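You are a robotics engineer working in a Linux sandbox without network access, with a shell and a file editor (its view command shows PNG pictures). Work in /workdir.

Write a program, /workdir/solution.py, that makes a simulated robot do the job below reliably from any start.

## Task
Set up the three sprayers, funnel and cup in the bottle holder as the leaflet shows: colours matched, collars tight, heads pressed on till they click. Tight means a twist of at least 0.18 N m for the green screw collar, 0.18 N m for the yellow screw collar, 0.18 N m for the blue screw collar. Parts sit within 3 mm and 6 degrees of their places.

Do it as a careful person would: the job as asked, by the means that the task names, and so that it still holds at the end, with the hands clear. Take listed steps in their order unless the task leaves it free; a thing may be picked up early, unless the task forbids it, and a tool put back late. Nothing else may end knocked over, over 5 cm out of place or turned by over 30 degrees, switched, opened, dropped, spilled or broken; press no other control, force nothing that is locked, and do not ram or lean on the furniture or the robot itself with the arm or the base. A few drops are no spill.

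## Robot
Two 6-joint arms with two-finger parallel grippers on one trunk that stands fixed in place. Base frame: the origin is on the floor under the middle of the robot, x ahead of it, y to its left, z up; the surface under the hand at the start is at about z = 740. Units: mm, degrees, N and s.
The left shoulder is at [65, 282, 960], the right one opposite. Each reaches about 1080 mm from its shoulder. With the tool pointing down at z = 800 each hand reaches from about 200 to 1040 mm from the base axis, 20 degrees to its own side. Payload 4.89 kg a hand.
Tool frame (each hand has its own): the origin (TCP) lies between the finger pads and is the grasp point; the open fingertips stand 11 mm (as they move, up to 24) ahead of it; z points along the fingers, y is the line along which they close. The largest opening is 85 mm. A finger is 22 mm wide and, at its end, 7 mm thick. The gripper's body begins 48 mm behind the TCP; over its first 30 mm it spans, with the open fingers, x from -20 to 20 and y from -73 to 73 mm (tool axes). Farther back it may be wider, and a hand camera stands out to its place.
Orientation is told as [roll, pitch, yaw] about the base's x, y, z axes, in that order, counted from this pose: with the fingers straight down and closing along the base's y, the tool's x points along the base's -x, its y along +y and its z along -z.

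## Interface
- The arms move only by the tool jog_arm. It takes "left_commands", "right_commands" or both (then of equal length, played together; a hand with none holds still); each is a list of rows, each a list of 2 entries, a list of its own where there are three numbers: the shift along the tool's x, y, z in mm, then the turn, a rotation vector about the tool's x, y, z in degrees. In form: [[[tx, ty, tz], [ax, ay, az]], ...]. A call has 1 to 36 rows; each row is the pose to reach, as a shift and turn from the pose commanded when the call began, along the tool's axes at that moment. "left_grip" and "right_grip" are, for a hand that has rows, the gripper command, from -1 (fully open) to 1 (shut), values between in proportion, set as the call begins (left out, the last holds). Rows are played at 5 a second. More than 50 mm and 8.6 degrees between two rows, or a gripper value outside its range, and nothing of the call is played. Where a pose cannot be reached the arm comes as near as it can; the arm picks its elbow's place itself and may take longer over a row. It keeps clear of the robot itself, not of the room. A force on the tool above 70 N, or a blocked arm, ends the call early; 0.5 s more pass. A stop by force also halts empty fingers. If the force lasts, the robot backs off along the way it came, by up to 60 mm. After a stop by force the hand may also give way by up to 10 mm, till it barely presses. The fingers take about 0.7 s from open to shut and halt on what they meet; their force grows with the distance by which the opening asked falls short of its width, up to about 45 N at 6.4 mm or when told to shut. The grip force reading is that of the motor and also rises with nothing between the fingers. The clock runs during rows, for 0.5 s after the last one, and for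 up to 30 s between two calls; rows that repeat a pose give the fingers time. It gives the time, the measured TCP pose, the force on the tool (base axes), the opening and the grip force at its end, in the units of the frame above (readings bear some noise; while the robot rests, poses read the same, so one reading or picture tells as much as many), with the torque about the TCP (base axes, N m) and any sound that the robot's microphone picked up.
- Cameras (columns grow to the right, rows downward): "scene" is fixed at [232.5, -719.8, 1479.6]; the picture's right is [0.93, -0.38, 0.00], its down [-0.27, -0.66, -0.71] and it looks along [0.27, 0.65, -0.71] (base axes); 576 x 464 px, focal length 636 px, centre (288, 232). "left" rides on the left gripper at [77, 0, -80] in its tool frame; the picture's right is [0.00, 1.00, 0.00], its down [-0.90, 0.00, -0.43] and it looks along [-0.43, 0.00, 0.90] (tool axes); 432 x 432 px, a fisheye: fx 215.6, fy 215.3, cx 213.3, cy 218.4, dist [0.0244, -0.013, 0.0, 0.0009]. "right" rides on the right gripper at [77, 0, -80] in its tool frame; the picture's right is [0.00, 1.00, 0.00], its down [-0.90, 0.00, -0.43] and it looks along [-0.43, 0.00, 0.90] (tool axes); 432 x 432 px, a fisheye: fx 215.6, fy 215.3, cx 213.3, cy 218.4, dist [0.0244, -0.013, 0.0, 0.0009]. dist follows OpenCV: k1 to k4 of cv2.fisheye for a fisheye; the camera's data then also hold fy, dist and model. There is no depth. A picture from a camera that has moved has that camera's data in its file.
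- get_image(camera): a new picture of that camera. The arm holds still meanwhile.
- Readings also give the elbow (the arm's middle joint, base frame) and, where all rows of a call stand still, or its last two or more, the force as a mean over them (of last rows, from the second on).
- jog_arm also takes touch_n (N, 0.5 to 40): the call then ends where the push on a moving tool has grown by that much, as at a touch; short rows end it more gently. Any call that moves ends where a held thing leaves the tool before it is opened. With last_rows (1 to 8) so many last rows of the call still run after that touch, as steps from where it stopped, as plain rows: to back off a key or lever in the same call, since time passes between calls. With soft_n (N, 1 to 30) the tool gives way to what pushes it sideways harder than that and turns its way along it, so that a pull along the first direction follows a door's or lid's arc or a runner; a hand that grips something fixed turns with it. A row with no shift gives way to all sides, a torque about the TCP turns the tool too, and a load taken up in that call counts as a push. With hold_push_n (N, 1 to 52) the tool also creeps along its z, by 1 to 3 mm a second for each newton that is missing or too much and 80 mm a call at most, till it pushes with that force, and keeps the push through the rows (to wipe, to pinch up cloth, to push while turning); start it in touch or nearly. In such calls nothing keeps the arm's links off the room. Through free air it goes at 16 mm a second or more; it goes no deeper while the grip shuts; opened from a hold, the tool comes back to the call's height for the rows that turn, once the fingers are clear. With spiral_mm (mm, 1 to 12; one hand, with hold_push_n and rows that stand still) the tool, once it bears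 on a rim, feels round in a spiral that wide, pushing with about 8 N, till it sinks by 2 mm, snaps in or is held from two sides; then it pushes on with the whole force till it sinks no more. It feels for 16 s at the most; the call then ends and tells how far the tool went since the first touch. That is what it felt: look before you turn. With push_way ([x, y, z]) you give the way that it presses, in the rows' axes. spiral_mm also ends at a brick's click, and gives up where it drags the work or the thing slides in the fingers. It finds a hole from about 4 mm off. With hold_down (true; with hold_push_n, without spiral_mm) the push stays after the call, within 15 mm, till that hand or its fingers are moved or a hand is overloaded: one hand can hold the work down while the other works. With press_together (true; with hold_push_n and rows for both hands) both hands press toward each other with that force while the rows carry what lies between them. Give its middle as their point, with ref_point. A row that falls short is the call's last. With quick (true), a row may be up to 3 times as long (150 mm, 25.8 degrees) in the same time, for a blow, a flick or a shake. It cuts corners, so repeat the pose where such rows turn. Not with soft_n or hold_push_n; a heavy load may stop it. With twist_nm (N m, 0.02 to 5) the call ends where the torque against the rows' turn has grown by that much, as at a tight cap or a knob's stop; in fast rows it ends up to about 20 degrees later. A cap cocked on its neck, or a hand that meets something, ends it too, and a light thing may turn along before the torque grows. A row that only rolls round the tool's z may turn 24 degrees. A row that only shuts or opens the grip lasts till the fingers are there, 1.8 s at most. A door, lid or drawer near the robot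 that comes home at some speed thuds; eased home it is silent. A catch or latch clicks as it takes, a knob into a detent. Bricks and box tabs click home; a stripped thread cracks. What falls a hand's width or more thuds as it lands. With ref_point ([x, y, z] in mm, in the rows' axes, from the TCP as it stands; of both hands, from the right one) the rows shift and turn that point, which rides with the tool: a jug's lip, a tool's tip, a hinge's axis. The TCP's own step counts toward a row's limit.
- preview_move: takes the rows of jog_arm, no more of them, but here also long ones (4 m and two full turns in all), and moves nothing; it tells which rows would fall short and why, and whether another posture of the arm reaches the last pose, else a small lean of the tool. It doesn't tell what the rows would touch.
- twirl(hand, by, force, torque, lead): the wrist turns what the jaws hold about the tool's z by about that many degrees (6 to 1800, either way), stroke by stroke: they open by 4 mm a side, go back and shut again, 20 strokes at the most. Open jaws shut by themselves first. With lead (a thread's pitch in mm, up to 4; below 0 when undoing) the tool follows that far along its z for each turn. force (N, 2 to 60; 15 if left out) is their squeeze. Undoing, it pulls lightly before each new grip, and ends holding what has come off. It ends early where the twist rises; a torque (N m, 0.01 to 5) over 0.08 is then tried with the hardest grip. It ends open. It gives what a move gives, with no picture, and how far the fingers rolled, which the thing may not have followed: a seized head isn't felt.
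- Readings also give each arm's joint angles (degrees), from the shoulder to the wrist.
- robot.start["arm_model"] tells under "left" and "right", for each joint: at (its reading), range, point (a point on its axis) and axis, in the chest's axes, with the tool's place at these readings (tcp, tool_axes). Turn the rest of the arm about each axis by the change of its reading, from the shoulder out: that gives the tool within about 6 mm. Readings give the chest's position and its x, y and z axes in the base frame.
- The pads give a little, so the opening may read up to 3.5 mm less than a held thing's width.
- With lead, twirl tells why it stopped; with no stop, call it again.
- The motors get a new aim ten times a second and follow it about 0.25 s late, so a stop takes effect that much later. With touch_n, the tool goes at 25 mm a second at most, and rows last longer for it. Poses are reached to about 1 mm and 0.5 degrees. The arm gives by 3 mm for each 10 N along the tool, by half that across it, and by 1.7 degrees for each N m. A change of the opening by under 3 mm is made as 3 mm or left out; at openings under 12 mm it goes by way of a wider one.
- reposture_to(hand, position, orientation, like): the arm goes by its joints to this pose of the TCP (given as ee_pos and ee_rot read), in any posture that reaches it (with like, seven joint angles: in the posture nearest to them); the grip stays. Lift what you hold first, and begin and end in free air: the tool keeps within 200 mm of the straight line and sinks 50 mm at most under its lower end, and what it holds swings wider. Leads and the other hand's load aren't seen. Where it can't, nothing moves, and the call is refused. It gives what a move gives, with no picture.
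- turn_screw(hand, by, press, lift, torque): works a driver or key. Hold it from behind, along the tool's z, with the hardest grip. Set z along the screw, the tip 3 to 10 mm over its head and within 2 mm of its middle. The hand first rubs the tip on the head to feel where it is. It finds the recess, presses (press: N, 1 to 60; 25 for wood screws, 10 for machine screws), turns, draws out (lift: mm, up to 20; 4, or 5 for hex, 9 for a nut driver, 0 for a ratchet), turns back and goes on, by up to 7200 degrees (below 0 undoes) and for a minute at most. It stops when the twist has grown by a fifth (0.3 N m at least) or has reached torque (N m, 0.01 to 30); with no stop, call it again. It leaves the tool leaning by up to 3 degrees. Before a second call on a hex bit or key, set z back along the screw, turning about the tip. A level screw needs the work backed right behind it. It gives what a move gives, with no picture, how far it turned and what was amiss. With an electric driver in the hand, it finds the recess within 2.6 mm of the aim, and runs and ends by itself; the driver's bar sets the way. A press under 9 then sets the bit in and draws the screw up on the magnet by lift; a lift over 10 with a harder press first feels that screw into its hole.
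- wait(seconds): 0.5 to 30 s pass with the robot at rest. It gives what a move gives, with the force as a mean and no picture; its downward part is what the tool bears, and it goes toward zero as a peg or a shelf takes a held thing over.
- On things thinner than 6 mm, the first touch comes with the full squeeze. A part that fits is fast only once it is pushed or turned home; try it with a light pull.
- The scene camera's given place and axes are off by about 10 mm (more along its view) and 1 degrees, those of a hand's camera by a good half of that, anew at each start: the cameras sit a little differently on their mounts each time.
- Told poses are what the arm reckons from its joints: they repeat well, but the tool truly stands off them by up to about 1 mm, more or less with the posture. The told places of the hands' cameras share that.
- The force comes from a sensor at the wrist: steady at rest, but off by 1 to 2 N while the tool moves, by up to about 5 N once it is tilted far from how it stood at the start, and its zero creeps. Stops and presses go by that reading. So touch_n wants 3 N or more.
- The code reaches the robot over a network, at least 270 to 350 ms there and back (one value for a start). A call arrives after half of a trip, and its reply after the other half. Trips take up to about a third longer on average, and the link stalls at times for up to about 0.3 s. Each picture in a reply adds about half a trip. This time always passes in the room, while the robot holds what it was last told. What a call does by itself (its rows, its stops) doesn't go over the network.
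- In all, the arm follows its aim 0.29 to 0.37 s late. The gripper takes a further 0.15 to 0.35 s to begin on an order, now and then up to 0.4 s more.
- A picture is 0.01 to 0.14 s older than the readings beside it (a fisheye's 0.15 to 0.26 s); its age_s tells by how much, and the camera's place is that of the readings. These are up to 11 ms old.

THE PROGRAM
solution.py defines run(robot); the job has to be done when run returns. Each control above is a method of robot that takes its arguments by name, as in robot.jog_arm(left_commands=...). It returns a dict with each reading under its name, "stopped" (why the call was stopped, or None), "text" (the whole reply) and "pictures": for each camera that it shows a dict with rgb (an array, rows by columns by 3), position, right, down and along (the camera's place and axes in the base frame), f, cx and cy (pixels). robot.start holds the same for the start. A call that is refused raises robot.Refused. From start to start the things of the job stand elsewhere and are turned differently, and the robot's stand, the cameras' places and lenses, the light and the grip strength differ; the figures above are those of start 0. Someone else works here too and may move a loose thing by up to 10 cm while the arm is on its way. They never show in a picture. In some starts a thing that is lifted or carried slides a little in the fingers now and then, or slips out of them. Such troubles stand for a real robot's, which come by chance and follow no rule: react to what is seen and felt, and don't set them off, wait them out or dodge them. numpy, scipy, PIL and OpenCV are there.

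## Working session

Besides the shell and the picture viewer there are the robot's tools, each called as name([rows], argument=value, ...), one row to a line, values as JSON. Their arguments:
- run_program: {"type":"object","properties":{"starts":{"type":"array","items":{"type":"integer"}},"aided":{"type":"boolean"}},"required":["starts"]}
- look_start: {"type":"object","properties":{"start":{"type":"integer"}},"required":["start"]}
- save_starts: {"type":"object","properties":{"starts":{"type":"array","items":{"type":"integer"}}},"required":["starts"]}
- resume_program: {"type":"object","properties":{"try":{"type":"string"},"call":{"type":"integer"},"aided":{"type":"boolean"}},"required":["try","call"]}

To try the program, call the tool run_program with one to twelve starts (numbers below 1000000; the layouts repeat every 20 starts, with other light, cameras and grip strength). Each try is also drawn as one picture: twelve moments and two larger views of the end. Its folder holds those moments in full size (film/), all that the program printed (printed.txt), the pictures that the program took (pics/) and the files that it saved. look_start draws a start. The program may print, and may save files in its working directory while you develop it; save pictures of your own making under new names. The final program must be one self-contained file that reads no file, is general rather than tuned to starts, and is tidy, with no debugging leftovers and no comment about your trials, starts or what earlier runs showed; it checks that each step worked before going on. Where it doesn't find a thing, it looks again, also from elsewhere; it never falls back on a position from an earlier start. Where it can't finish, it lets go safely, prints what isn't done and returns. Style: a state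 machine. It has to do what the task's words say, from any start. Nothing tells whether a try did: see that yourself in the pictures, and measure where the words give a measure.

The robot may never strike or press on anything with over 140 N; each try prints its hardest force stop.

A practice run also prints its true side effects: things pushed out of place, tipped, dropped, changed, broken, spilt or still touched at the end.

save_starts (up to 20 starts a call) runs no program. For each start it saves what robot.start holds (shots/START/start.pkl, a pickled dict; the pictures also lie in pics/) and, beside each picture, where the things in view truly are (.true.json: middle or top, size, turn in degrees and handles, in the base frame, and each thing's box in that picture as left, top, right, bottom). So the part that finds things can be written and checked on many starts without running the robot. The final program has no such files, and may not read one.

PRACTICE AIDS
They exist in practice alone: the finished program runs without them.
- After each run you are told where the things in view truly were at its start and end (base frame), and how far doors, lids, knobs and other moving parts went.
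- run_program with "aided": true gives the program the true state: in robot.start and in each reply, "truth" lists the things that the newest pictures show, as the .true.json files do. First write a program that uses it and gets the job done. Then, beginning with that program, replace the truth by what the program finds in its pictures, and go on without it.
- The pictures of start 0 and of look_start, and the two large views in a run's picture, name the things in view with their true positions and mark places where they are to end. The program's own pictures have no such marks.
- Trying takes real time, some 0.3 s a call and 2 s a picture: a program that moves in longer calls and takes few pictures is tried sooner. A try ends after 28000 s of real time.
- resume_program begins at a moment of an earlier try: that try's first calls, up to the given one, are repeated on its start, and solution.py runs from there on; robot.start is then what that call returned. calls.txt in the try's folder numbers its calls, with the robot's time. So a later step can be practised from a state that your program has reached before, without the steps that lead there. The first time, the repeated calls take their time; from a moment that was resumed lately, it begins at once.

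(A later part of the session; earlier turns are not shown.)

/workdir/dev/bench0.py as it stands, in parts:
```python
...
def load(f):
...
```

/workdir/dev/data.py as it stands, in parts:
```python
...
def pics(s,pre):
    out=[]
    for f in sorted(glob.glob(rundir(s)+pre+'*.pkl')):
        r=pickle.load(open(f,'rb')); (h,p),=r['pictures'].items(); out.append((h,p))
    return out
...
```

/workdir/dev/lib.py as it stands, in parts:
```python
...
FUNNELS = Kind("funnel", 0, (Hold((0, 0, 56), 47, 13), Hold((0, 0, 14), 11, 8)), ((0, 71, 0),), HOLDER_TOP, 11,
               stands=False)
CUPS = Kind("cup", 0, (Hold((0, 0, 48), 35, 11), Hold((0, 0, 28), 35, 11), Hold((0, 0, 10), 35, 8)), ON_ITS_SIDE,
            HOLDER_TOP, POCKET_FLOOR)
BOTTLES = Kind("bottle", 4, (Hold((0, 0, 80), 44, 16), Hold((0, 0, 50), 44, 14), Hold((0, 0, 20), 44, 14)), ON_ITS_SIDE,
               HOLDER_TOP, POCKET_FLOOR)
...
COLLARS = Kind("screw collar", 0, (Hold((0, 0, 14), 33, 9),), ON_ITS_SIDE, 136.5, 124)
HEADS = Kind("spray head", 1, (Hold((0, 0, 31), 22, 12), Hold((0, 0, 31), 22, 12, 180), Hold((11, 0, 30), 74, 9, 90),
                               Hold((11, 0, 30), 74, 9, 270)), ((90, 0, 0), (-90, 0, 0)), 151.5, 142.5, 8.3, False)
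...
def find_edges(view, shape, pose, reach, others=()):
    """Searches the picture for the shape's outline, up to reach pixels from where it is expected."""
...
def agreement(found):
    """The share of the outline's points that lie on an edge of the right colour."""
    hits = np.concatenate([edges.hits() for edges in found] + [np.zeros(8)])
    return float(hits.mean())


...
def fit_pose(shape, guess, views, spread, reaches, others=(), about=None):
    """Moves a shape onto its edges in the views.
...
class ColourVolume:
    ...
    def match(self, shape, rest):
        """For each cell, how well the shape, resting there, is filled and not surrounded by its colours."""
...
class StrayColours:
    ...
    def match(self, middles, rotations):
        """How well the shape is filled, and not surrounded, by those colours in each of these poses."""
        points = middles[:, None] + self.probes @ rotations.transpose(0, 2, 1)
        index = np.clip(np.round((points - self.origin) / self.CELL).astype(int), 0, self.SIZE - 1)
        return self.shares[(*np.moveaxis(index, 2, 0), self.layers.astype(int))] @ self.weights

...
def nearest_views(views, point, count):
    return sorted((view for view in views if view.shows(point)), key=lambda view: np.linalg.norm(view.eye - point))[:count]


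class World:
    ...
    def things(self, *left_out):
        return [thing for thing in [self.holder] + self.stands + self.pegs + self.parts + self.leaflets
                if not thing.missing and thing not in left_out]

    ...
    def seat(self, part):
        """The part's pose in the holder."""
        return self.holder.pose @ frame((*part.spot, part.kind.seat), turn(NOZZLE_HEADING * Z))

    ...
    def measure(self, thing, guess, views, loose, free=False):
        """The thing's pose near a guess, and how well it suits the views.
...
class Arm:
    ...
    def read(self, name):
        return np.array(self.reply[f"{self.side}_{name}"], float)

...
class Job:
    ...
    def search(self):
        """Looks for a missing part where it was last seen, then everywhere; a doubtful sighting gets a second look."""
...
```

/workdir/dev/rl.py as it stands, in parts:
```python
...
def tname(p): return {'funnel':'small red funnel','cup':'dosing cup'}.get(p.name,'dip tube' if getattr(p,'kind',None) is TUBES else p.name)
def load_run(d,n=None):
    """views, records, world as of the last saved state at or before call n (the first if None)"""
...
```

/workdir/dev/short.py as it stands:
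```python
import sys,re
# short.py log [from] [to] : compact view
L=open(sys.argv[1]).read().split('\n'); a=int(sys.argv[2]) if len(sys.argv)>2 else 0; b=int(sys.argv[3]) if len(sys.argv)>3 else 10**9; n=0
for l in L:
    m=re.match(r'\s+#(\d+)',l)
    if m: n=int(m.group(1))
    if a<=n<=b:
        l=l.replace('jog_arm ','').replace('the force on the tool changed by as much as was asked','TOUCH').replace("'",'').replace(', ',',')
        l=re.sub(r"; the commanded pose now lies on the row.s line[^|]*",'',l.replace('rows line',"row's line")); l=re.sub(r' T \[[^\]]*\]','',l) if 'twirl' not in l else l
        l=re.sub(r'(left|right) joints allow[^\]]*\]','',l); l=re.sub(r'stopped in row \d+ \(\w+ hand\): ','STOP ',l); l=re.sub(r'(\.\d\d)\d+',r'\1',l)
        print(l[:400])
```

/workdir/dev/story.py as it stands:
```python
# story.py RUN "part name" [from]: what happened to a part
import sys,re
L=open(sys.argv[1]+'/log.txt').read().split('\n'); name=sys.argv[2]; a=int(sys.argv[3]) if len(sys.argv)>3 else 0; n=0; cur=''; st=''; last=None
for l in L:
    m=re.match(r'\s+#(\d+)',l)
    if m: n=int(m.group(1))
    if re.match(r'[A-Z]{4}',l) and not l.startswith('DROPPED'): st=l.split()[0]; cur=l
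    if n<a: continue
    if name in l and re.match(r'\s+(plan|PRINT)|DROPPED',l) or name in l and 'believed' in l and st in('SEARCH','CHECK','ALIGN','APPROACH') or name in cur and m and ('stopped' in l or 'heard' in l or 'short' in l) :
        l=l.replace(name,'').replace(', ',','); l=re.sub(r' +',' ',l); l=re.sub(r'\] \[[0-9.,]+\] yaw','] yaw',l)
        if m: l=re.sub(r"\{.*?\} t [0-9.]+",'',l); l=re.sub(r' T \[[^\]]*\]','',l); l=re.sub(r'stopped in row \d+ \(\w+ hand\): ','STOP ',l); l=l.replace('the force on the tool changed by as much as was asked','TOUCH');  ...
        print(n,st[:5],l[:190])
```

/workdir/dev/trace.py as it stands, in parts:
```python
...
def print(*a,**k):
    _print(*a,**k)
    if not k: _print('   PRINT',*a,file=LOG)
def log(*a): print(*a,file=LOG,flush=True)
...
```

```bash
cd /workdir/dev; python - <<'E'
import pickle,cv2,numpy as np
R=pickle.load(open('../runs/024_start7/pics.pkl','rb'))
ims=[]
for i in (55,59,60,61,63,64):
    r=R[i]; im=np.ascontiguousarray(r['picture']['rgb'][...,::-1]); im=np.clip(im*1.25,0,255).astype(np.uint8)
    im=cv2.resize(im[190:400,108:318],None,fx=2,fy=2,interpolation=cv2.INTER_CUBIC); cv2.putText(im,'%s #%d %s'%(i,r['n'],r['state']),(5,20),0,.55,(0,255,255),1); ims.append(im)
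    print(i,[(t['name'],t['centre'],t.get('tilt')) for t in r['truth'] if t['name'] in('green bottle','green neck ring')])
cv2.imwrite('/workdir/v/a.png',np.vstack([np.hstack(ims[:3]),np.hstack(ims[3:])]))
E
```

```text
55 [('green bottle', [730.0, 140.0, 806.0], 0), ('green neck ring', [730.0, 139.0, 849.0], 0)]
59 [('green bottle', [730.0, 140.0, 806.0], 0), ('green neck ring', [730.0, 139.0, 849.0], 0)]
60 [('green bottle', [719.0, 135.0, 840.0], 0), ('green neck ring', [719.0, 134.0, 883.0], 0)]
61 [('green bottle', [723.0, 138.0, 841.0], 4), ('green neck ring', [726.0, 140.0, 883.0], 4)]
63 [('green bottle', [729.0, 142.0, 840.0], 8), ('green neck ring', [734.0, 137.0, 882.0], 8)]
64 [('green bottle', [793.0, 263.0, 762.0], 90), ('green neck ring', [851.0, 306.0, 755.0], 138)]
```

View /workdir/v/a.png

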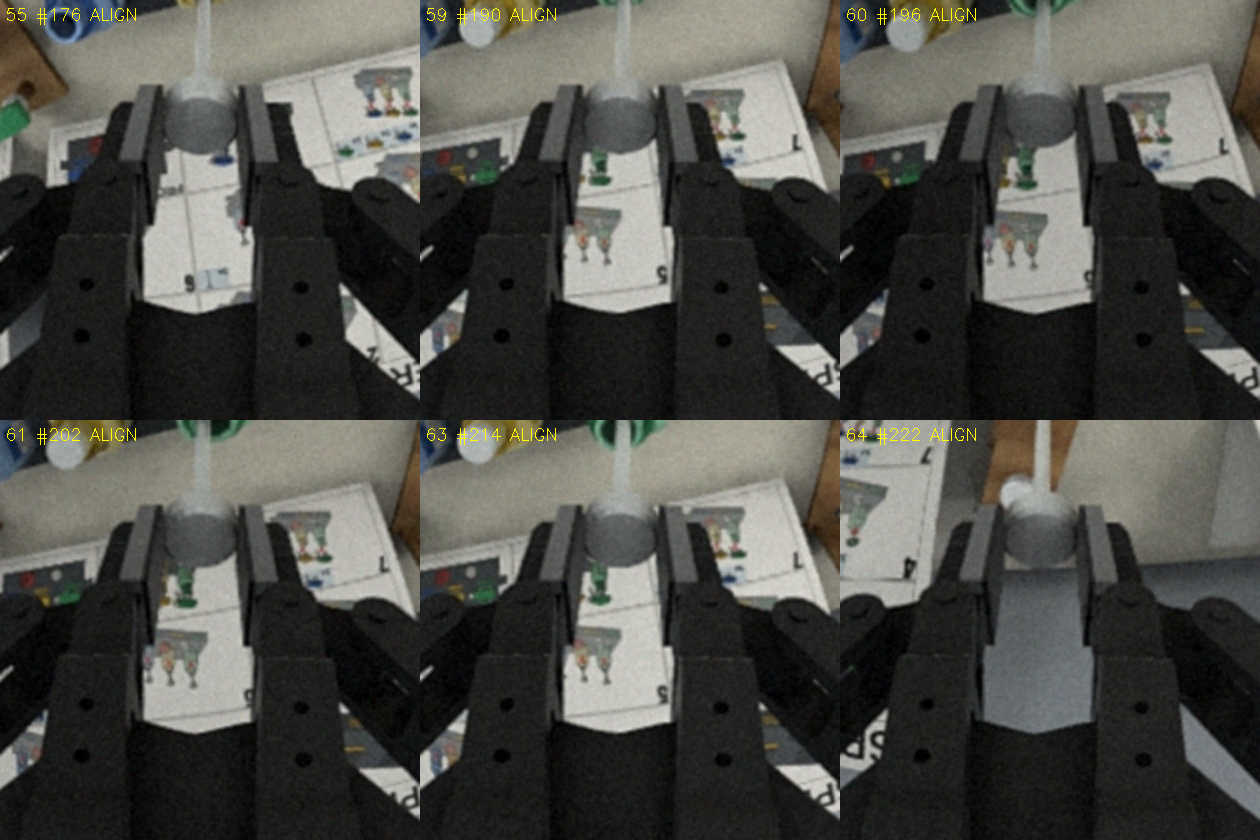

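```bash
cd /workdir/dev; cat > /tmp/sp.py <<'E'
import re,glob
for f in sorted(glob.glob('/workdir/runs/02[0-4]_*/log.txt')+glob.glob('/workdir/runs/01[6-8]_*/log.txt')):
    L=open(f).read().split('\n'); cur='';bel=None;z0=None;goal=None
    for i,l in enumerate(L):
        if re.match(r'[A-Z]{4}',l): cur=l
        m=re.search(r'plan .* place ([\d.]+) \[\s*([-\d.]+)\s+([-\d.]+)\s+([-\d.]+)',l)
        if m: final=float(m.group(1))==0
        m=re.search(r'believed .*? \[\s*([-\d.]+)\s+([-\d.]+)\s+([-\d.]+)',l)
        if m and cur.startswith('ALIGN'): bel=float(m.group(3)); z0=lastz
        m=re.search(r' t [\d.]+ \[([-\d.]+), ([-\d.]+), ([-\d.]+)\]',l)
        if m:
            if 'spiral_mm' in l and bel:
                name=' '.join(cur.split()[1:-2]); seat=[v for k,v in dict(bottle=806.5,ring=849,tube=815.5,cup=774,funnel=782.3,collar=881.6,head=900).items() if k in name][0]
                w=re.search(r'first touch: (\[[^\]]*\])',l)
                print(f.split('/')[-2],name.split()[-1],'final' if final else 'aside','above %.1f'%(bel-(z0-lastz)-seat),w and w.group(1),'STOP' if 'stopped in' in l else '',re.search(r'F \[[^\]]*\]',l).group(0))
            lastz=float(m.group(3))
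E
python /tmp/sp.py | sort -k2,2 -s | cut -c1-130
```

```text
018_start0 bottle final above 30.3 [-0.6, -0.7, -29.9] STOP F [0.8, 1.1, 0.8]
018_start1 bottle final above 33.9 [-4.1, 0.2, -31.7] STOP F [0.5, 0.1, 1.9]
018_start13 bottle final above 30.5 [-0.1, -0.7, -29.9] STOP F [-0.6, -0.2, 1.6]
018_start15 bottle final above 34.1 [-0.7, 0.0, -30.0] STOP F [-0.3, -0.2, 1.0]
018_start15 bottle final above 30.0 [-1.0, -0.9, -29.9] STOP F [0.0, -0.1, 0.8]
018_start2 bottle final above 30.2 [-0.1, 0.2, -29.9] STOP F [-0.7, 1.0, 0.7]
018_start5 bottle final above 29.5 [-0.5, -1.6, -29.8] STOP F [-1.1, 0.5, 1.4]
018_start6 bottle final above 29.3 [-1.2, -0.8, -29.9] STOP F [-0.1, -0.3, 0.8]
018_start9 bottle final above 30.0 [0.7, -0.9, -29.6] STOP F [0.0, -0.2, 1.4]
021_start10 bottle final above 29.9 [-1.0, 0.7, -29.8] STOP F [0.1, 0.0, 0.3]
021_start10 bottle final above 45.4 [3.6, -1.4, -1.5]  F [-0.9, -1.9, 6.3]
021_start10 bottle final above 45.1 [4.0, -5.4, -1.1]  F [-1.1, 3.6, 5.9]
021_start10 bottle final above 44.7 [3.7, -0.5, -0.3]  F [-2.4, -1.2, 5.4]
021_start10 bottle final above 46.2 [3.9, 8.2, -1.6]  F [-2.2, -1.2, 5.9]
021_start10 bottle final above 44.8 [3.4, -4.2, 0.2]  F [1.0, -0.5, 4.8]
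021_start10 bottle final above 44.8 [-2.6, 6.3, 0.7]  F [0.6, -4.7, 3.0]
021_start10 bottle final above 45.9 [4.3, -0.9, -1.3]  F [-2.7, -1.4, 5.9]
021_start10 bottle final above 45.2 [1.2, 4.4, -0.7]  F [5.2, -2.4, 7.2]
021_start10 bottle final above 45.3 [-5.1, 2.7, 1.0]  F [6.1, -2.7, 6.9]
021_start10 bottle final above 45.7 [4.0, -2.1, -0.8]  F [-2.4, -0.4, 6.0]
021_start10 bottle final above 44.7 [-2.1, -5.2, -0.8]  F [2.1, -0.2, 7.6]
021_start10 bottle final above 44.4 [-4.8, 1.9, 0.1]  F [0.2, -2.8, 6.8]
021_start10 bottle final above 45.7 [0.2, 0.9, -1.2]  F [-3.5, -6.1, 7.6]
021_start10 bottle final above 45.5 [4.5, -1.8, -0.9]  F [-1.1, -0.7, 6.8]
021_start10 bottle final above 44.8 [3.3, -0.5, -0.1]  F [-0.6, -0.2, 6.6]
021_start10 bottle final above 46.1 [0.6, -4.8, -1.3]  F [1.7, 1.8, 6.2]
021_start10 bottle final above 44.9 [-4.9, -2.4, -0.1]  F [1.8, -1.3, 6.1]
021_start10 bottle final above 44.7 [-3.1, 3.1, 0.3]  F [-3.2, -7.3, 8.1]
021_start14 bottle final above 29.8 [-0.7, -1.2, -29.8] STOP F [0.0, 0.0, 1.2]
021_start16 bottle final above 30.6 [-1.0, 0.2, -29.9] STOP F [-0.4, 0.0, 0.7]
021_start16 bottle final above 30.5 [-3.1, 2.0, -31.3] STOP F [1.2, -1.0, 3.1]
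021_start17 bottle final above 30.4 [-1.1, 1.3, -30.0] STOP F [-0.6, -0.2, 0.7]
021_start4 bottle final above 29.0 [2.9, -0.1, -30.5] STOP F [0.2, -0.7, 2.1]
021_start4 bottle final above 29.5 [-2.0, -0.1, 0.1]  F [3.5, -2.7, 4.1]
021_start7 bottle final above 30.5 [-0.6, 1.3, -29.9] STOP F [0.5, 0.1, 1.6]
021_start8 bottle final above 28.8 [-0.5, 0.0, -29.8] STOP F [-0.6, 0.5, 0.5]
022_start1 bottle final above 30.5 [-1.1, 0.8, -29.9] STOP F [-0.7, 0.3, 1.3]
022_start1 bottle final above 34.4 [-1.2, -1.2, -33.5] STOP F [0.2, 0.0, 1.7]
022_start1 bottle final above 30.7 [-0.7, 1.4, -29.8] STOP F [0.0, 0.3, 2.1]
022_start15 bottle final above 31.5 [-0.7, 1.2, -29.9] STOP F [-0.7, 0.5, 0.9]
022_start15 bottle final above 31.1 [-0.8, 0.4, -29.8] STOP F [-0.2, 0.7, 1.9]
022_start18 bottle final above 29.9 [-0.4, 1.0, -29.6] STOP F [0.3, -0.7, 1.0]
022_start19 bottle final above 30.7 [-1.3, 0.1, -29.9] STOP F [-0.9, -0.2, 0.4]
022_start19 bottle final above 30.7 [-0.3, -0.4, -29.8] STOP F [-0.6, 0.5, 0.1]
022_start2 bottle final above 30.9 [-1.2, 0.7, -30.1] STOP F [0.0, 1.2, 1.6]
022_start5 bottle final above 30.0 [-0.7, -0.9, -30.0] STOP F [-0.7, -0.7, 0.1]
022_start6 bottle final above 29.4 [0.8, 2.9, 0.0]  F [-1.5, -3.4, 4.8]
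022_start6 bottle final above 30.1 [-0.7, -0.4, -29.6] STOP F [0.1, -0.2, 1.6]
024_start10 bottle final above 29.6 [-0.8, 0.1, -29.8] STOP F [-0.6, -0.3, 1.0]
024_start10 bottle final above 30.3 [-0.9, 0.2, -29.9] STOP F [-0.5, -0.8, 0.8]
024_start11 bottle final above 30.3 [-0.6, -0.5, -29.9] STOP F [-0.6, -0.7, 1.4]
024_start11 bottle final above 30.2 [-0.5, 0.3, -29.8] STOP F [-1.2, -0.4, 1.6]
024_start14 bottle final above 30.2 [-0.2, -0.6, -29.9] STOP F [0.0, -0.2, 1.7]
024_start14 bottle final above 30.3 [-0.2, 0.8, -29.9] STOP F [-0.5, 0.3, 1.8]
024_start14 bottle final above 31.0 [-1.0, 0.3, -29.8] STOP F [-0.5, -0.2, 1.9]
024_start16 bottle final above 30.5 [-1.1, -1.0, -29.9] STOP F [0.2, -0.5, 2.3]
024_start16 bottle final above 29.9 [-1.9, -1.5, -0.6]  F [1.5, -0.4, 7.5]
024_start16 bottle final above 30.0 [0.0, -2.1, -0.1]  F [2.2, 1.3, 7.6]
024_start16 bottle final above 29.9 [-4.2, -0.5, -0.5]  F [1.0, -1.9, 5.4]
024_start16 bottle final above 29.8 [-0.6, 1.2, -0.1]  F [-3.3, -2.3, 9.2]
024_start16 bottle final above 29.7 [0.8, 4.0, 0.1]  F [-3.4, -2.6, 7.4]
024_start16 bottle final above 30.0 [-0.3, 1.0, -29.8] STOP F [0.1, -0.2, 2.4]
024_start17 bottle final above 30.1 [-0.1, -0.8, -29.9] STOP F [-0.4, -0.3, 1.0]
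024_start3 bottle final above 29.7 [-0.2, -1.6, -29.7] STOP F [-0.6, 0.6, 1.4]
024_start3 bottle final above 30.4 [-0.3, -1.4, -29.8] STOP F [-0.7, 0.4, 1.1]
024_start3 bottle final above 29.4 [-0.3, 0.8, -29.8] STOP F [-0.5, 0.7, 1.7]
024_start7 bottle final above 30.6 [-0.2, -0.9, -29.8] STOP F [-0.1, 0.4, 1.8]
024_start7 bottle final above 30.2 [-1.2, -0.9, -30.0] STOP F [-0.2, -0.2, 1.6]
024_start8 bottle final above 30.4 [-0.9, -1.1, -29.9] STOP F [-0.6, 0.1, 1.2]
018_start5 collar final above 9.4 [-5.5, -0.8, -0.5]  F [2.7, 1.2, 7.3]
021_start10 collar final above 11.7 [-1.6, 0.5, -10.3] STOP F [1.6, -4.2, -1.4]
021_start17 collar final above 9.5 [-4.2, 2.2, -0.9]  F [2.1, -6.0, 7.7]
021_start3 collar final above 9.1 [-1.2, -5.1, -3.4]  F [2.6, 6.2, 8.8]
021_start3 collar final above 9.2 [1.0, -3.8, -4.7]  F [0.4, 8.1, 6.9]
021_start3 collar final above 9.6 [-4.2, 3.0, 0.2]  F [3.8, -9.1, 9.6]
021_start4 collar final above 9.4 [-1.4, -5.0, -0.9]  F [5.7, 5.8, 7.4]
021_start4 collar final above 12.9 [0.1, 1.6, -53.5]  F [1.2, -0.9, 2.4]
021_start8 collar final above 11.0 [1.0, 1.4, -11.5] STOP F [-0.4, 0.0, 2.1]
021_start8 cup final above 34.0 [-0.6, 2.0, -33.6] STOP F [-0.2, -0.2, 1.5]
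018_start6 funnel final above 25.4 [-5.3, -3.1, -1.8]  F [2.5, -4.1, 10.1]
018_start6 funnel final above 23.6 [2.8, -4.5, -5.3]  F [2.6, 2.5, 8.3]
018_start6 funnel final above 26.7 [3.6, -2.8, -28.2] STOP F [-2.3, 1.0, 2.8]
021_start3 funnel final above 28.0 [1.3, -3.1, -27.7] STOP F [0.2, -0.6, 3.8]
022_start15 funnel final above 28.9 [-0.2, -1.9, -28.6] STOP F [-0.2, 0.1, 1.7]
018_start9 head final above 6.5 [-2.6, 4.3, 0.4]  F [0.2, -2.8, 7.9]
021_start10 head aside above -94.3 [1.9, 5.2, -0.1]  F [-5.7, -0.4, 8.6]
021_start10 head aside above -95.4 [1.9, 5.2, -0.1]  F [-4.9, -0.2, 8.8]
021_start10 head aside above -94.6 [2.2, 5.1, -0.2]  F [-4.3, 1.9, 5.5]
021_start4 head final above 6.2 [-5.3, 1.6, -0.6]  F [1.7, -2.0, 6.9]
021_start8 head final above 7.6 [2.0, 4.5, 0.6]  F [0.0, -0.5, 6.7]
021_start8 head final above 8.2 [2.0, 4.7, 0.8]  F [0.0, -1.2, 6.7]
021_start8 head final above 8.0 [-5.2, 1.6, 0.8]  F [2.9, -1.1, 7.9]
024_start8 head final above 7.6 [2.2, 4.5, 0.6]  F [-1.4, -0.1, 6.2]
024_start8 head final above 7.4 [-1.0, 5.8, 0.5]  F [0.6, -1.7, 7.5]
024_start8 head final above 6.9 [-5.0, 2.4, 1.0]  F [0.8, -0.8, 6.7]
024_start7 tube final above 3.3 [-2.4, -4.8, 0.1]  F [2.3, 2.6, 7.7]
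024_start7 tube final above 46.5 [-2.3, -4.4, -0.6]  F [-0.7, 1.0, 8.1]
024_start7 tube final above 46.6 [-2.7, -4.7, -2.7]  F [1.6, 1.1, 9.1]
024_start7 tube final above 46.2 [2.7, -3.4, -8.5] STOP F [-0.4, -0.3, 3.6]
024_start7 tube final above 46.6 [3.9, -3.1, -9.1] STOP F [0.1, 0.4, 3.5]
024_start7 tube final above -0.7 [-1.3, -3.7, -0.4]  F [-2.0, 2.6, 6.5]
024_start7 tube final above 5.4 [-0.9, -0.4, -6.7] STOP F [-0.4, -0.2, 1.6]
```

```bash
cd /workdir/dev; n=$(grep -n "spiral" ../runs/024_start8/log.txt | sed -n 2p | sed 's/.*#\([0-9]*\) .*/\1/'); python short.py ../runs/024_start8/log.txt $((n-11)) $((n+30)) | cut -c1-200 | grep -v "picture\|cpu"; grep -n "picture" ../runs/024_start8/log.txt | awk -v N=$n '{n=substr($2,2)+0; if(n>=N-11 && n<=N+30) print $2,$4}' | tr '\n' ';'
```

```text
   #273 right 4 {touch_n: 12} t 858.5 [726.2,-207.6,890.4] [0.0,2.9,-93.4] F [0.2,-0.2,0.4] op 37.3 
   believed blue spray head [ 726.3 -214.8  795.6] tilt 3  truth [726.0,-215.0,796.0] [766.0,826.0] yaw -94.0 tilt 3
   #275 right 14 {touch_n: 6} t 862.8 [726.5,-204.9,824.9] [-0.1,2.9,-93.9] F [-0.2,0.0,1.2] op 37.3 
   #276 right 2 {right_grip: 1.0} t 865.0 [726.7,-204.9,825.0] [0.0,2.9,-93.9] F [0.7,0.2,1.6] op 22.0 
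   believed blue spray head [ 726.3 -214.8  795.6] tilt 3  truth [726.0,-215.0,796.0] [766.0,826.0] yaw -94.0 tilt 3
   #278 right 3 {} t 867.1 [725.8,-205.3,854.7] [-0.1,2.9,-93.9] F [-0.5,-0.1,-0.5] op 22.0 
   #279 right 17 {} t 871.5 [729.9,-40.9,968.9] [0.1,0.0,-90.3] F [-0.1,-0.1,-0.2] op 22.0 
   #280 right 3 {touch_n: 12} t 873.2 [729.9,-40.8,949.1] [0.2,0.0,-89.8] F [0.2,0.2,0.1] op 22.0 
   believed blue spray head [730.8 -52.8 920.8] tilt 0  truth [730.0,-52.0,921.0] [892.0,949.0] yaw -90.0 tilt 1
   #282 right 9 {touch_n: 6} t 876.3 [729.9,-42.1,935.9] [0.2,0.0,-89.8] F [0.1,-0.1,1.8] op 22.0 STOP TOUCH
   #283 right 5 {touch_n: 6} t 877.7 [729.9,-41.9,935.9] [0.0,-0.1,-89.8] F [-0.1,0.2,1.5] op 22.0 STOP TOUCH
   #284 right 5 {hold_push_n: 9,spiral_mm: 5} t 895.3 [731.7,-37.1,936.0] [0.1,0.0,-89.7] F [-1.4,-0.1,6.2] op 22.0 the right tool went since the first touch: [2.2,4.5,0.6]
   #285 right 2 {} t 896.7 [731.6,-37.3,944.0] [0.0,-0.1,-89.8] F [0.0,0.4,-0.6] op 22.0 
   believed blue spray head [732.7 -49.4 915.4] tilt 0  truth [732.0,-49.0,915.0] [887.0,943.0] yaw -90.0 tilt 0
   #287 right 9 {touch_n: 6} t 899.5 [731.3,-42.2,936.0] [0.0,-0.1,-90.3] F [-0.2,0.2,0.6] op 22.0 STOP TOUCH
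   #288 right 5 {touch_n: 6} t 900.9 [731.3,-42.0,936.0] [0.0,-0.1,-90.3] F [-0.2,0.8,2.7] op 22.0 STOP TOUCH
   #289 right 5 {hold_push_n: 9,spiral_mm: 5} t 918.5 [730.2,-36.0,936.0] [0.0,-0.2,-89.8] F [0.6,-1.7,7.5] op 22.0 the right tool went since the first touch: [-1.0,5.8,0.5]
   #290 right 2 {} t 919.9 [730.1,-35.8,944.1] [-0.3,-0.2,-89.8] F [-0.4,-0.1,-1.1] op 22.0 
   believed blue spray head [730.9 -48.  915.6] tilt 0  truth [730.0,-48.0,916.0] [888.0,944.0] yaw -90.0 tilt 0
   #292 right 9 {touch_n: 6} t 922.7 [727.4,-42.1,935.7] [0.2,0.1,-90.3] F [0.0,0.4,1.3] op 22.0 STOP TOUCH
   #293 right 5 {touch_n: 6} t 924.1 [727.6,-41.9,935.4] [0.2,0.1,-90.3] F [0.0,0.1,1.6] op 22.0 STOP TOUCH
   #294 right 5 {hold_push_n: 9,spiral_mm: 5} t 941.7 [722.4,-39.6,936.2] [0.4,-0.2,-90.3] F [0.8,-0.8,6.7] op 22.0 the right tool went since the first touch: [-5.0,2.4,1.0]
   #295 right 2 {} t 943.0 [722.5,-39.5,944.6] [0.0,-0.2,-90.3] F [-0.2,0.3,-0.5] op 22.0 
   believed blue spray head [723.1 -51.4 916.4] tilt 0  truth [722.0,-51.0,917.0] [889.0,945.0] yaw -90.0 tilt 0
   #297 right 9 {touch_n: 6} t 946.1 [729.5,-40.3,930.4] [0.0,-0.2,-89.8] F [-0.2,0.2,-0.6] op 22.0 STOP TOUCH
   #299 right 1 {} t 948.0 [729.6,-40.2,931.2] [0.0,-0.2,-89.8] F [-0.3,0.3,-0.8] op 22.0 
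   #300 right 12 {touch_n: 20} t 951.1 [729.9,-39.6,924.4] [0.1,-0.1,-89.8] F [-0.4,-0.1,2.0] op 22.0 heard: snap | STOP TOUCH
   believed blue spray head [730.4 -52.4 902.6] tilt 0  truth [730.0,-51.0,896.0] [868.0,924.0] yaw -90.0 tilt 0
   #301 right 2 {right_grip: 0.13} t 952.9 [729.0,-40.2,923.6] [0.1,-0.1,-89.8] F [0.4,0.1,0.3] op 36.7 
   #302 right 4 {} t 954.6 [729.2,-41.1,988.8] [0.1,-0.1,-89.8] F [0.0,0.4,-0.5] op 36.7 
   believed blue spray head [729.4 -53.1 897. ] tilt 0  truth [730.0,-51.0,896.0] [868.0,924.0] yaw -90.0 tilt 0
   plan yellow spray head 0.52 right pick [ 652.  -202.9  824.8] hold [ 0  0 31] 22 leans [3,0] place 0.0 [729.8  48.8 882.5] tilt 3
   #304 right 17 {right_grip: 0.13} t 960.0 [690.3,-122.2,959.4] [1.6,0.0,-1.3] F [-0.3,0.5,-0.5] op 36.7 
   #305 right 16 {right_grip: 0.13} t 964.1 [651.7,-202.9,929.7] [0.0,-3.0,86.2] F [-0.4,0.3,0.2] op 36.7 
   #306 right 5 {touch_n: 12} t 966.7 [652.2,-202.9,889.7] [0.1,-3.0,86.1] F [-0.4,0.0,-0.2] op 36.7 
   believed yellow spray head [ 652.5 -213.3  795. ] tilt 3  truth [651.0,-211.0,796.0] [766.0,826.0] yaw -94.0 tilt 3
   #308 right 14 {touch_n: 6} t 971.0 [653.1,-203.6,824.6] [0.1,-2.9,86.6] F [-0.2,0.8,0.6] op 36.7 
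   #309 right 2 {right_grip: 1.0} t 972.9 [653.1,-203.6,824.6] [0.1,-2.9,86.6] F [-0.3,0.8,0.5] op 22.0 
   believed yellow spray head [ 652.5 -213.3  795. ] tilt 3  truth [652.0,-211.0,796.0] [766.0,826.0] yaw -94.0 tilt 3
   #311 right 3 {} t 975.0 [652.9,-203.9,854.7] [0.1,-2.9,86.6] F [-0.3,0.2,-0.6] op 22.0 
   #312 right 19 {} t 979.9 [729.7,49.2,1005.7] [0.0,-0.3,90.0] F [-0.1,0.3,-0.5] op 22.0 
   #313 right 6 {touch_n: 12} t 983.1 [730.2,49.1,948.9] [-0.3,0.1,90.0] F [-0.3,-0.6,-0.5] op 22.0 
   believed yellow spray head [730.9  37.8 920.2] tilt 0  truth [730.0,40.0,921.0] [893.0,949.0] yaw -90.0 tilt 0
#274 80;#277 81;#281 82;#286 83;#291 84;#296 85;#298 86;#303 87;#307 88;#310 89;#314 90;
```

```bash
cd /workdir/dev; python story.py ../runs/024_start16 "green bottle" | cut -c1-200 | head -40; grep -n "PRINT" ../runs/024_start16/log.txt
```

```text
107 CHOOS  plan 0.35 left pick [796.1 -48.6 826.1] hold [ 0 0 80] 44 leans [0,0] place 0.0 [729.5 140.1 746. ] tilt 0
112 APPRO  believed [796.1 -47.9 800.4] tilt 0 truth [797.0,-48.0,800.0] yaw -110.0 tilt 0
119 ALIGN  PRINT The has slid in the fingers.
119 ALIGN  believed [727.7 140.1 851.8] tilt 5 truth [731.0,140.0,854.0] yaw -89.0 tilt 0
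120 INSER  #120 jog_arm left 14  [728.4,140.5,865.3] [-0.5,-4.8,0.1] F [0.2,-1.0,1.5] op 42.3 STOP TOUCH
121 INSER  #121 jog_arm left 10  [728.4,140.4,865.2] [-0.4,-4.8,0.1] F [0.6,-0.5,2.3] op 42.3 STOP TOUCH
124 ALIGN  believed [726.8 138.6 851.4] tilt 0 truth [730.0,139.0,854.0] yaw -91.0 tilt 5
125 INSER  #125 jog_arm left 15  [730.0,140.6,865.1] [-0.2,-4.6,0.2] F [0.0,-1.1,1.3] op 42.0 STOP TOUCH
126 INSER  #126 jog_arm left 10  [729.9,140.5,865.1] [-0.2,-4.6,0.2] F [-0.2,-1.3,2.1] op 42.0 STOP TOUCH
129 ALIGN  believed [728.8 138.5 851.3] tilt 0 truth [732.0,138.0,854.0] yaw -90.0 tilt 5
130 INSER  #130 jog_arm left 14  [727.8,140.0,864.5] [-0.1,-4.6,0.1] F [0.2,-0.8,2.0] op 42.0 STOP TOUCH
131 INSER  #131 jog_arm left 10  [727.8,140.0,864.5] [-0.1,-4.6,0.1] F [0.7,-0.8,1.5] op 42.0 STOP TOUCH
134 ALIGN  believed [723.1 139.6 851.1] tilt 0 truth [726.0,140.0,854.0] yaw -90.0 tilt 6
135 INSER  #135 jog_arm left 15  [728.5,141.6,864.6] [-0.2,-4.7,-0.1] F [-0.5,-0.7,1.2] op 42.0 STOP TOUCH
136 INSER  #136 jog_arm left 10  [728.5,141.5,864.6] [-0.2,-4.7,-0.1] F [0.1,-0.2,1.6] op 42.0 STOP TOUCH
139 ALIGN  believed [728.7 142.8 851.2] tilt 0 truth [732.0,143.0,854.0] yaw -89.0 tilt 6
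140 INSER  #140 jog_arm left 15  [729.4,138.8,864.8] [-0.1,-4.5,-0.1] F [-0.4,-0.5,2.0] op 42.0 STOP TOUCH
141 INSER  #141 jog_arm left 10  [729.4,138.8,864.8] [-0.1,-4.6,-0.1] F [0.4,-0.8,1.7] op 42.0 STOP TOUCH
146 ALIGN  PRINT The has slid in the fingers.
146 ALIGN  believed [797.9 -48.5 850.4] tilt 4 truth [799.0,-49.0,851.0] yaw -111.0 tilt 6
147 INSER  #147 jog_arm left 15  [795.3,-47.9,827.2] [-0.2,-0.7,-21.6] F [0.2,-0.5,1.7] op 42.0 STOP TOUCH
150 CHECK  believed [797.8 -49.2 800.4] tilt 0 truth [799.0,-50.0,800.0] yaw -111.0 tilt 0
150 CHOOS  plan 0.35 left pick [797.8 -49.2 826.1] hold [ 0 0 80] 44 leans [0,0] place 0.0 [729.5 140.1 746. ] tilt 0
153 APPRO  believed [797.9 -49.1 800.4] tilt 0 truth [799.0,-50.0,800.0] yaw -111.0 tilt 0
160 ALIGN  believed [729.3 139.7 855.1] tilt 0 truth [731.0,140.0,855.0] yaw -88.0 tilt 0
161 INSER  #161 jog_arm left 15  [729.1,140.0,862.8] [-0.2,-0.1,0.1] F [-0.9,-0.3,1.8] op 42.3 STOP TOUCH
162 INSER  #162 jog_arm left 10  [729.0,139.8,862.7] [0.0,-0.3,0.1] F [-0.5,-0.8,2.0] op 42.3 STOP TOUCH
163 INSER  #163 jog_arm left 5  [728.7,141.3,833.1] [0.2,0.2,-0.4] F [0.1,-0.2,2.4] op 42.3 the left tool went since the first touch: [-0.3,1.0,-29.8] | STOP it sank and bears again,or is held from tw
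166 CHECK  believed [728.7 141.1 806.5] tilt 0 truth [730.0,141.0,806.0] yaw -90.0 tilt 0
185:   PRINT The green bottle has slid in the fingers.
229:   PRINT The green bottle has slid in the fingers.
655:   PRINT The sprayer set is complete.
```

```bash
cd /workdir/dev; cat > /tmp/al.py <<'E'
from rl import *
out=[]
for d in sorted(glob.glob('/workdir/runs/024_*')+glob.glob('/workdir/runs/022_start1*'))[int(sys.argv[1])::2]:
    V,R,W0=load_run(d); num=lambda f:int(re.findall(r'(\d+)\.pkl',f)[0]); fs=sorted(glob.glob(d+'/state*.pkl'),key=num)
    for i,(v,r) in enumerate(zip(V,R)):
        if r['state']!='ALIGN': continue
        S=pickle.load(open([f for f in fs if num(f)<=r['n']][-1],'rb')); W=W0
        for t in [W.holder]+W.stands+W.parts:
            if t.name in S['things']: t.pose,t.missing,done=S['things'][t.name]
        part=[p for p in W.parts if p.name==r['part']][0]; part.pose=v.tool@r['held']
        if np.linalg.norm((part.pose-W.seat(part))[:2,3])>15 or part.kind in(FUNNELS,CUPS,BOTTLES): continue
        base=W.part(COLLARS if part.kind is HEADS else BOTTLES,part.colour)
        pose,found=fit_pose(base.shape,base.pose,[v],(0.5,0.5,0.01,0.01,0.01,0.05),(4,2,2),W.things(base))
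        print(d.split('/')[-1],i,part.kind.name.split()[-1],'%.2f'%agreement(found),len(found[0].points),'%.2f'%W.measure(base,base.pose,[v],2)[1])
E
export OMP_NUM_THREADS=1 PYTHONPATH=$PYTHONPATH:/workdir/dev; python /tmp/al.py 0 > /tmp/al0.txt & python /tmp/al.py 1 > /tmp/al1.txt; wait; cat /tmp/al0.txt /tmp/al1.txt > /tmp/al.txt; for k in ring tube collar head; do echo $k $(grep -c " $k " /tmp/al.txt); grep " $k " /tmp/al.txt | sort -k4,4n | head -9; done
```

```text
ring 45
024_start17 54 ring 0.51 96 0.54
022_start15 48 ring 0.54 100 0.53
022_start1 58 ring 0.55 93 0.55
024_start11 57 ring 0.63 94 0.71
024_start16 60 ring 0.64 95 0.63
022_start1 54 ring 0.66 102 0.77
022_start18 50 ring 0.67 94 0.73
022_start13 52 ring 0.74 99 0.76
024_start10 52 ring 0.75 97 0.78
tube 49
024_start7 95 tube 0.02 103 0.00
024_start7 63 tube 0.33 78 0.33
024_start7 60 tube 0.44 81 0.46
024_start7 62 tube 0.47 81 0.51
024_start7 61 tube 0.48 83 0.51
024_start7 79 tube 0.68 68 0.69
024_start14 85 tube 0.70 67 0.74
022_start1 80 tube 0.74 69 0.79
024_start17 66 tube 0.75 66 0.79
collar 40
024_start10 73 collar 0.57 71 0.57
022_start15 102 collar 0.64 85 0.60
022_start18 107 collar 0.66 69 0.67
024_start10 83 collar 0.69 71 0.69
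024_start14 99 collar 0.73 69 0.74
024_start4 78 collar 0.74 72 0.74
022_start13 83 collar 0.76 73 0.65
024_start10 68 collar 0.76 70 0.82
024_start12 83 collar 0.79 69 0.82
head 45
022_start1 101 head 0.00 3 0.00
022_start13 139 head 0.00 0 0.00
022_start13 160 head 0.00 0 0.00
022_start13 217 head 0.00 1 0.00
022_start15 107 head 0.00 7 0.00
022_start15 112 head 0.00 5 0.00
022_start15 117 head 0.00 3 0.00
022_start18 136 head 0.00 0 0.00
024_start10 88 head 0.00 0 0.00
```

```bash
cd /workdir/dev; cat > /tmp/rc.py <<'E'
# false alarms if the search also rechecks the finished parts
from rl import *
n=0
for d in sorted(glob.glob('/workdir/runs/024_*')+glob.glob('/workdir/runs/02[12]_*'))[int(sys.argv[1])::2]:
    V,R,W=load_run(d); num=lambda f:int(re.findall(r'(\d+)\.pkl',f)[0]); fs=sorted(glob.glob(d+'/state*.pkl'),key=num)
    i=0
    while i<len(R):
        if R[i]['state']!='SEARCH': i+=1; continue
        j=i+1
        while j<len(R) and j<i+4 and R[j]['state']=='SEARCH' and R[j]['side']==R[i]['side'] and R[j]['n']-R[j-1]['n']<4: j+=1
        S=pickle.load(open([f for f in fs if num(f)<=R[i]['n']][-1],'rb'))
        for t in [W.holder]+W.stands+W.parts:
            t.pose,t.missing,done=S['things'].get(t.name,(None,True,False))
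            if done is not None: t.done=done
        for t in W.parts:
            if t.done and not t.missing:
                views=V[i:j]; near=[view for view in nearest_views(views,t.middle,4) if np.linalg.norm(view.eye-t.middle)<400]
                if len(near)<2: continue
                seen=sum(len(find_edges(view,t.shape,t.pose,2,W.things(t)).points) for view in near)
                if seen<=80: continue
                s=W.measure(t,t.pose,near,3)[1]; n+=1
                if s<0.33:
                    c=[q['centre'] for r in R[i:j] for q in r['truth'] or [] if q['name']==tname(t)]
                    print(d.split('/')[-1],i,t.name,'%.2f'%s,seen,len(near),'off',c and min(np.linalg.norm(np.array(q)-t.middle) for q in c).round(1),flush=True)
        i=j
print('tested',n)
E
export OMP_NUM_THREADS=1 PYTHONPATH=$PYTHONPATH:/workdir/dev; timeout 550 python /tmp/rc.py 0 > /tmp/rc0.txt & timeout 550 python /tmp/rc.py 1 > /tmp/rc1.txt; wait; cat /tmp/rc0.txt /tmp/rc1.txt | awk '{print}' | head -70
```

```text
021_start12 355 yellow bottle 0.00 393 4 off 0.6
021_start12 365 yellow dip tube 0.00 134 4 off 1.5
022_start18 58 green bottle 0.33 417 4 off 1.7
022_start18 62 green bottle 0.02 353 4 off 1.7
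022_start2 440 blue dip tube 0.00 141 4 off 1.3
024_start7 69 green bottle 0.00 425 4 off 145.6
024_start7 69 green neck ring 0.00 401 4 off 224.4
024_start7 73 green bottle 0.00 257 3 off 145.6
024_start7 73 green neck ring 0.00 252 3 off 224.4
024_start7 89 green bottle 0.00 93 2 off 145.6
024_start7 89 green neck ring 0.00 97 2 off 224.4
024_start7 97 green bottle 0.00 421 4 off 145.6
024_start7 97 green neck ring 0.00 406 4 off 224.4
024_start7 101 green bottle 0.00 226 3 off 145.6
024_start7 101 green neck ring 0.00 236 3 off 224.4
024_start7 105 green bottle 0.00 252 3 off 145.6
024_start7 105 green neck ring 0.00 217 2 off 224.4
024_start7 109 green bottle 0.00 172 2 off 145.6
024_start7 109 green neck ring 0.00 164 2 off 224.4
024_start7 113 green bottle 0.00 158 2 off 145.6
024_start7 113 green neck ring 0.00 151 2 off 224.4
024_start7 117 green bottle 0.00 129 2 off 145.6
024_start7 117 green neck ring 0.00 116 2 off 224.4
024_start7 121 green bottle 0.00 191 2 off 145.6
024_start7 121 green neck ring 0.00 220 2 off 224.4
024_start7 125 green bottle 0.00 333 4 off 145.6
024_start7 125 green neck ring 0.00 220 2 off 224.4
024_start7 129 green bottle 0.00 239 3 off 145.6
024_start7 129 green neck ring 0.02 214 3 off 224.4
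024_start7 133 green bottle 0.00 304 4 off 145.6
024_start7 133 green neck ring 0.00 266 3 off 224.4
024_start7 141 green bottle 0.00 346 4 off 145.6
024_start7 141 green neck ring 0.00 328 4 off 224.4
024_start7 149 green bottle 0.00 161 2 off 145.6
024_start7 149 green neck ring 0.00 163 2 off 224.4
024_start7 157 green bottle 0.00 322 4 off 145.6
024_start7 157 green neck ring 0.00 260 3 off 224.4
024_start7 161 green bottle 0.00 276 3 off 145.6
024_start7 161 green neck ring 0.00 275 3 off 224.4
024_start7 165 green bottle 0.00 135 2 off 145.6
024_start7 169 green bottle 0.00 274 3 off 145.6
024_start7 169 green neck ring 0.00 276 3 off 224.4
024_start7 173 green bottle 0.00 250 3 off 145.6
024_start7 173 green neck ring 0.00 281 3 off 224.4
024_start7 177 green bottle 0.00 167 2 off 145.6
024_start7 177 green neck ring 0.00 178 2 off 224.4
024_start7 181 green bottle 0.00 220 3 off 145.6
024_start7 181 green neck ring 0.00 262 3 off 224.4
024_start7 185 green bottle 0.00 194 3 off 145.6
024_start7 185 green neck ring 0.00 187 2 off 224.4
024_start7 189 green bottle 0.00 191 2 off 145.6
024_start7 189 green neck ring 0.00 245 2 off 224.4
024_start7 219 green bottle 0.00 143 2 off 145.6
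024_start7 219 green neck ring 0.00 152 2 off 224.4
tested 1678
021_start14 231 funnel 0.00 289 4 off 1.0
021_start14 235 funnel 0.00 278 4 off 1.0
021_start17 82 funnel 0.00 310 4 off 1.2
021_start17 86 funnel 0.00 282 4 off 1.2
021_start4 110 blue bottle 0.02 277 4 off 72.0
021_start4 110 blue neck ring 0.01 398 4 off 141.8
021_start4 110 blue dip tube 0.05 138 4 off 88.3
021_start4 114 blue bottle 0.06 237 4 off 72.0
021_start4 114 blue neck ring 0.00 359 4 off 141.8
021_start4 114 blue dip tube 0.12 123 4 off 88.3
021_start4 134 blue bottle 0.12 279 4 off 57.8
021_start4 134 blue neck ring 0.00 402 4 off 56.2
021_start4 134 blue dip tube 0.02 138 4 off 49.6
021_start4 138 blue bottle 0.30 300 4 off 57.8
021_start4 138 blue neck ring 0.21 454 4 off 56.2
```

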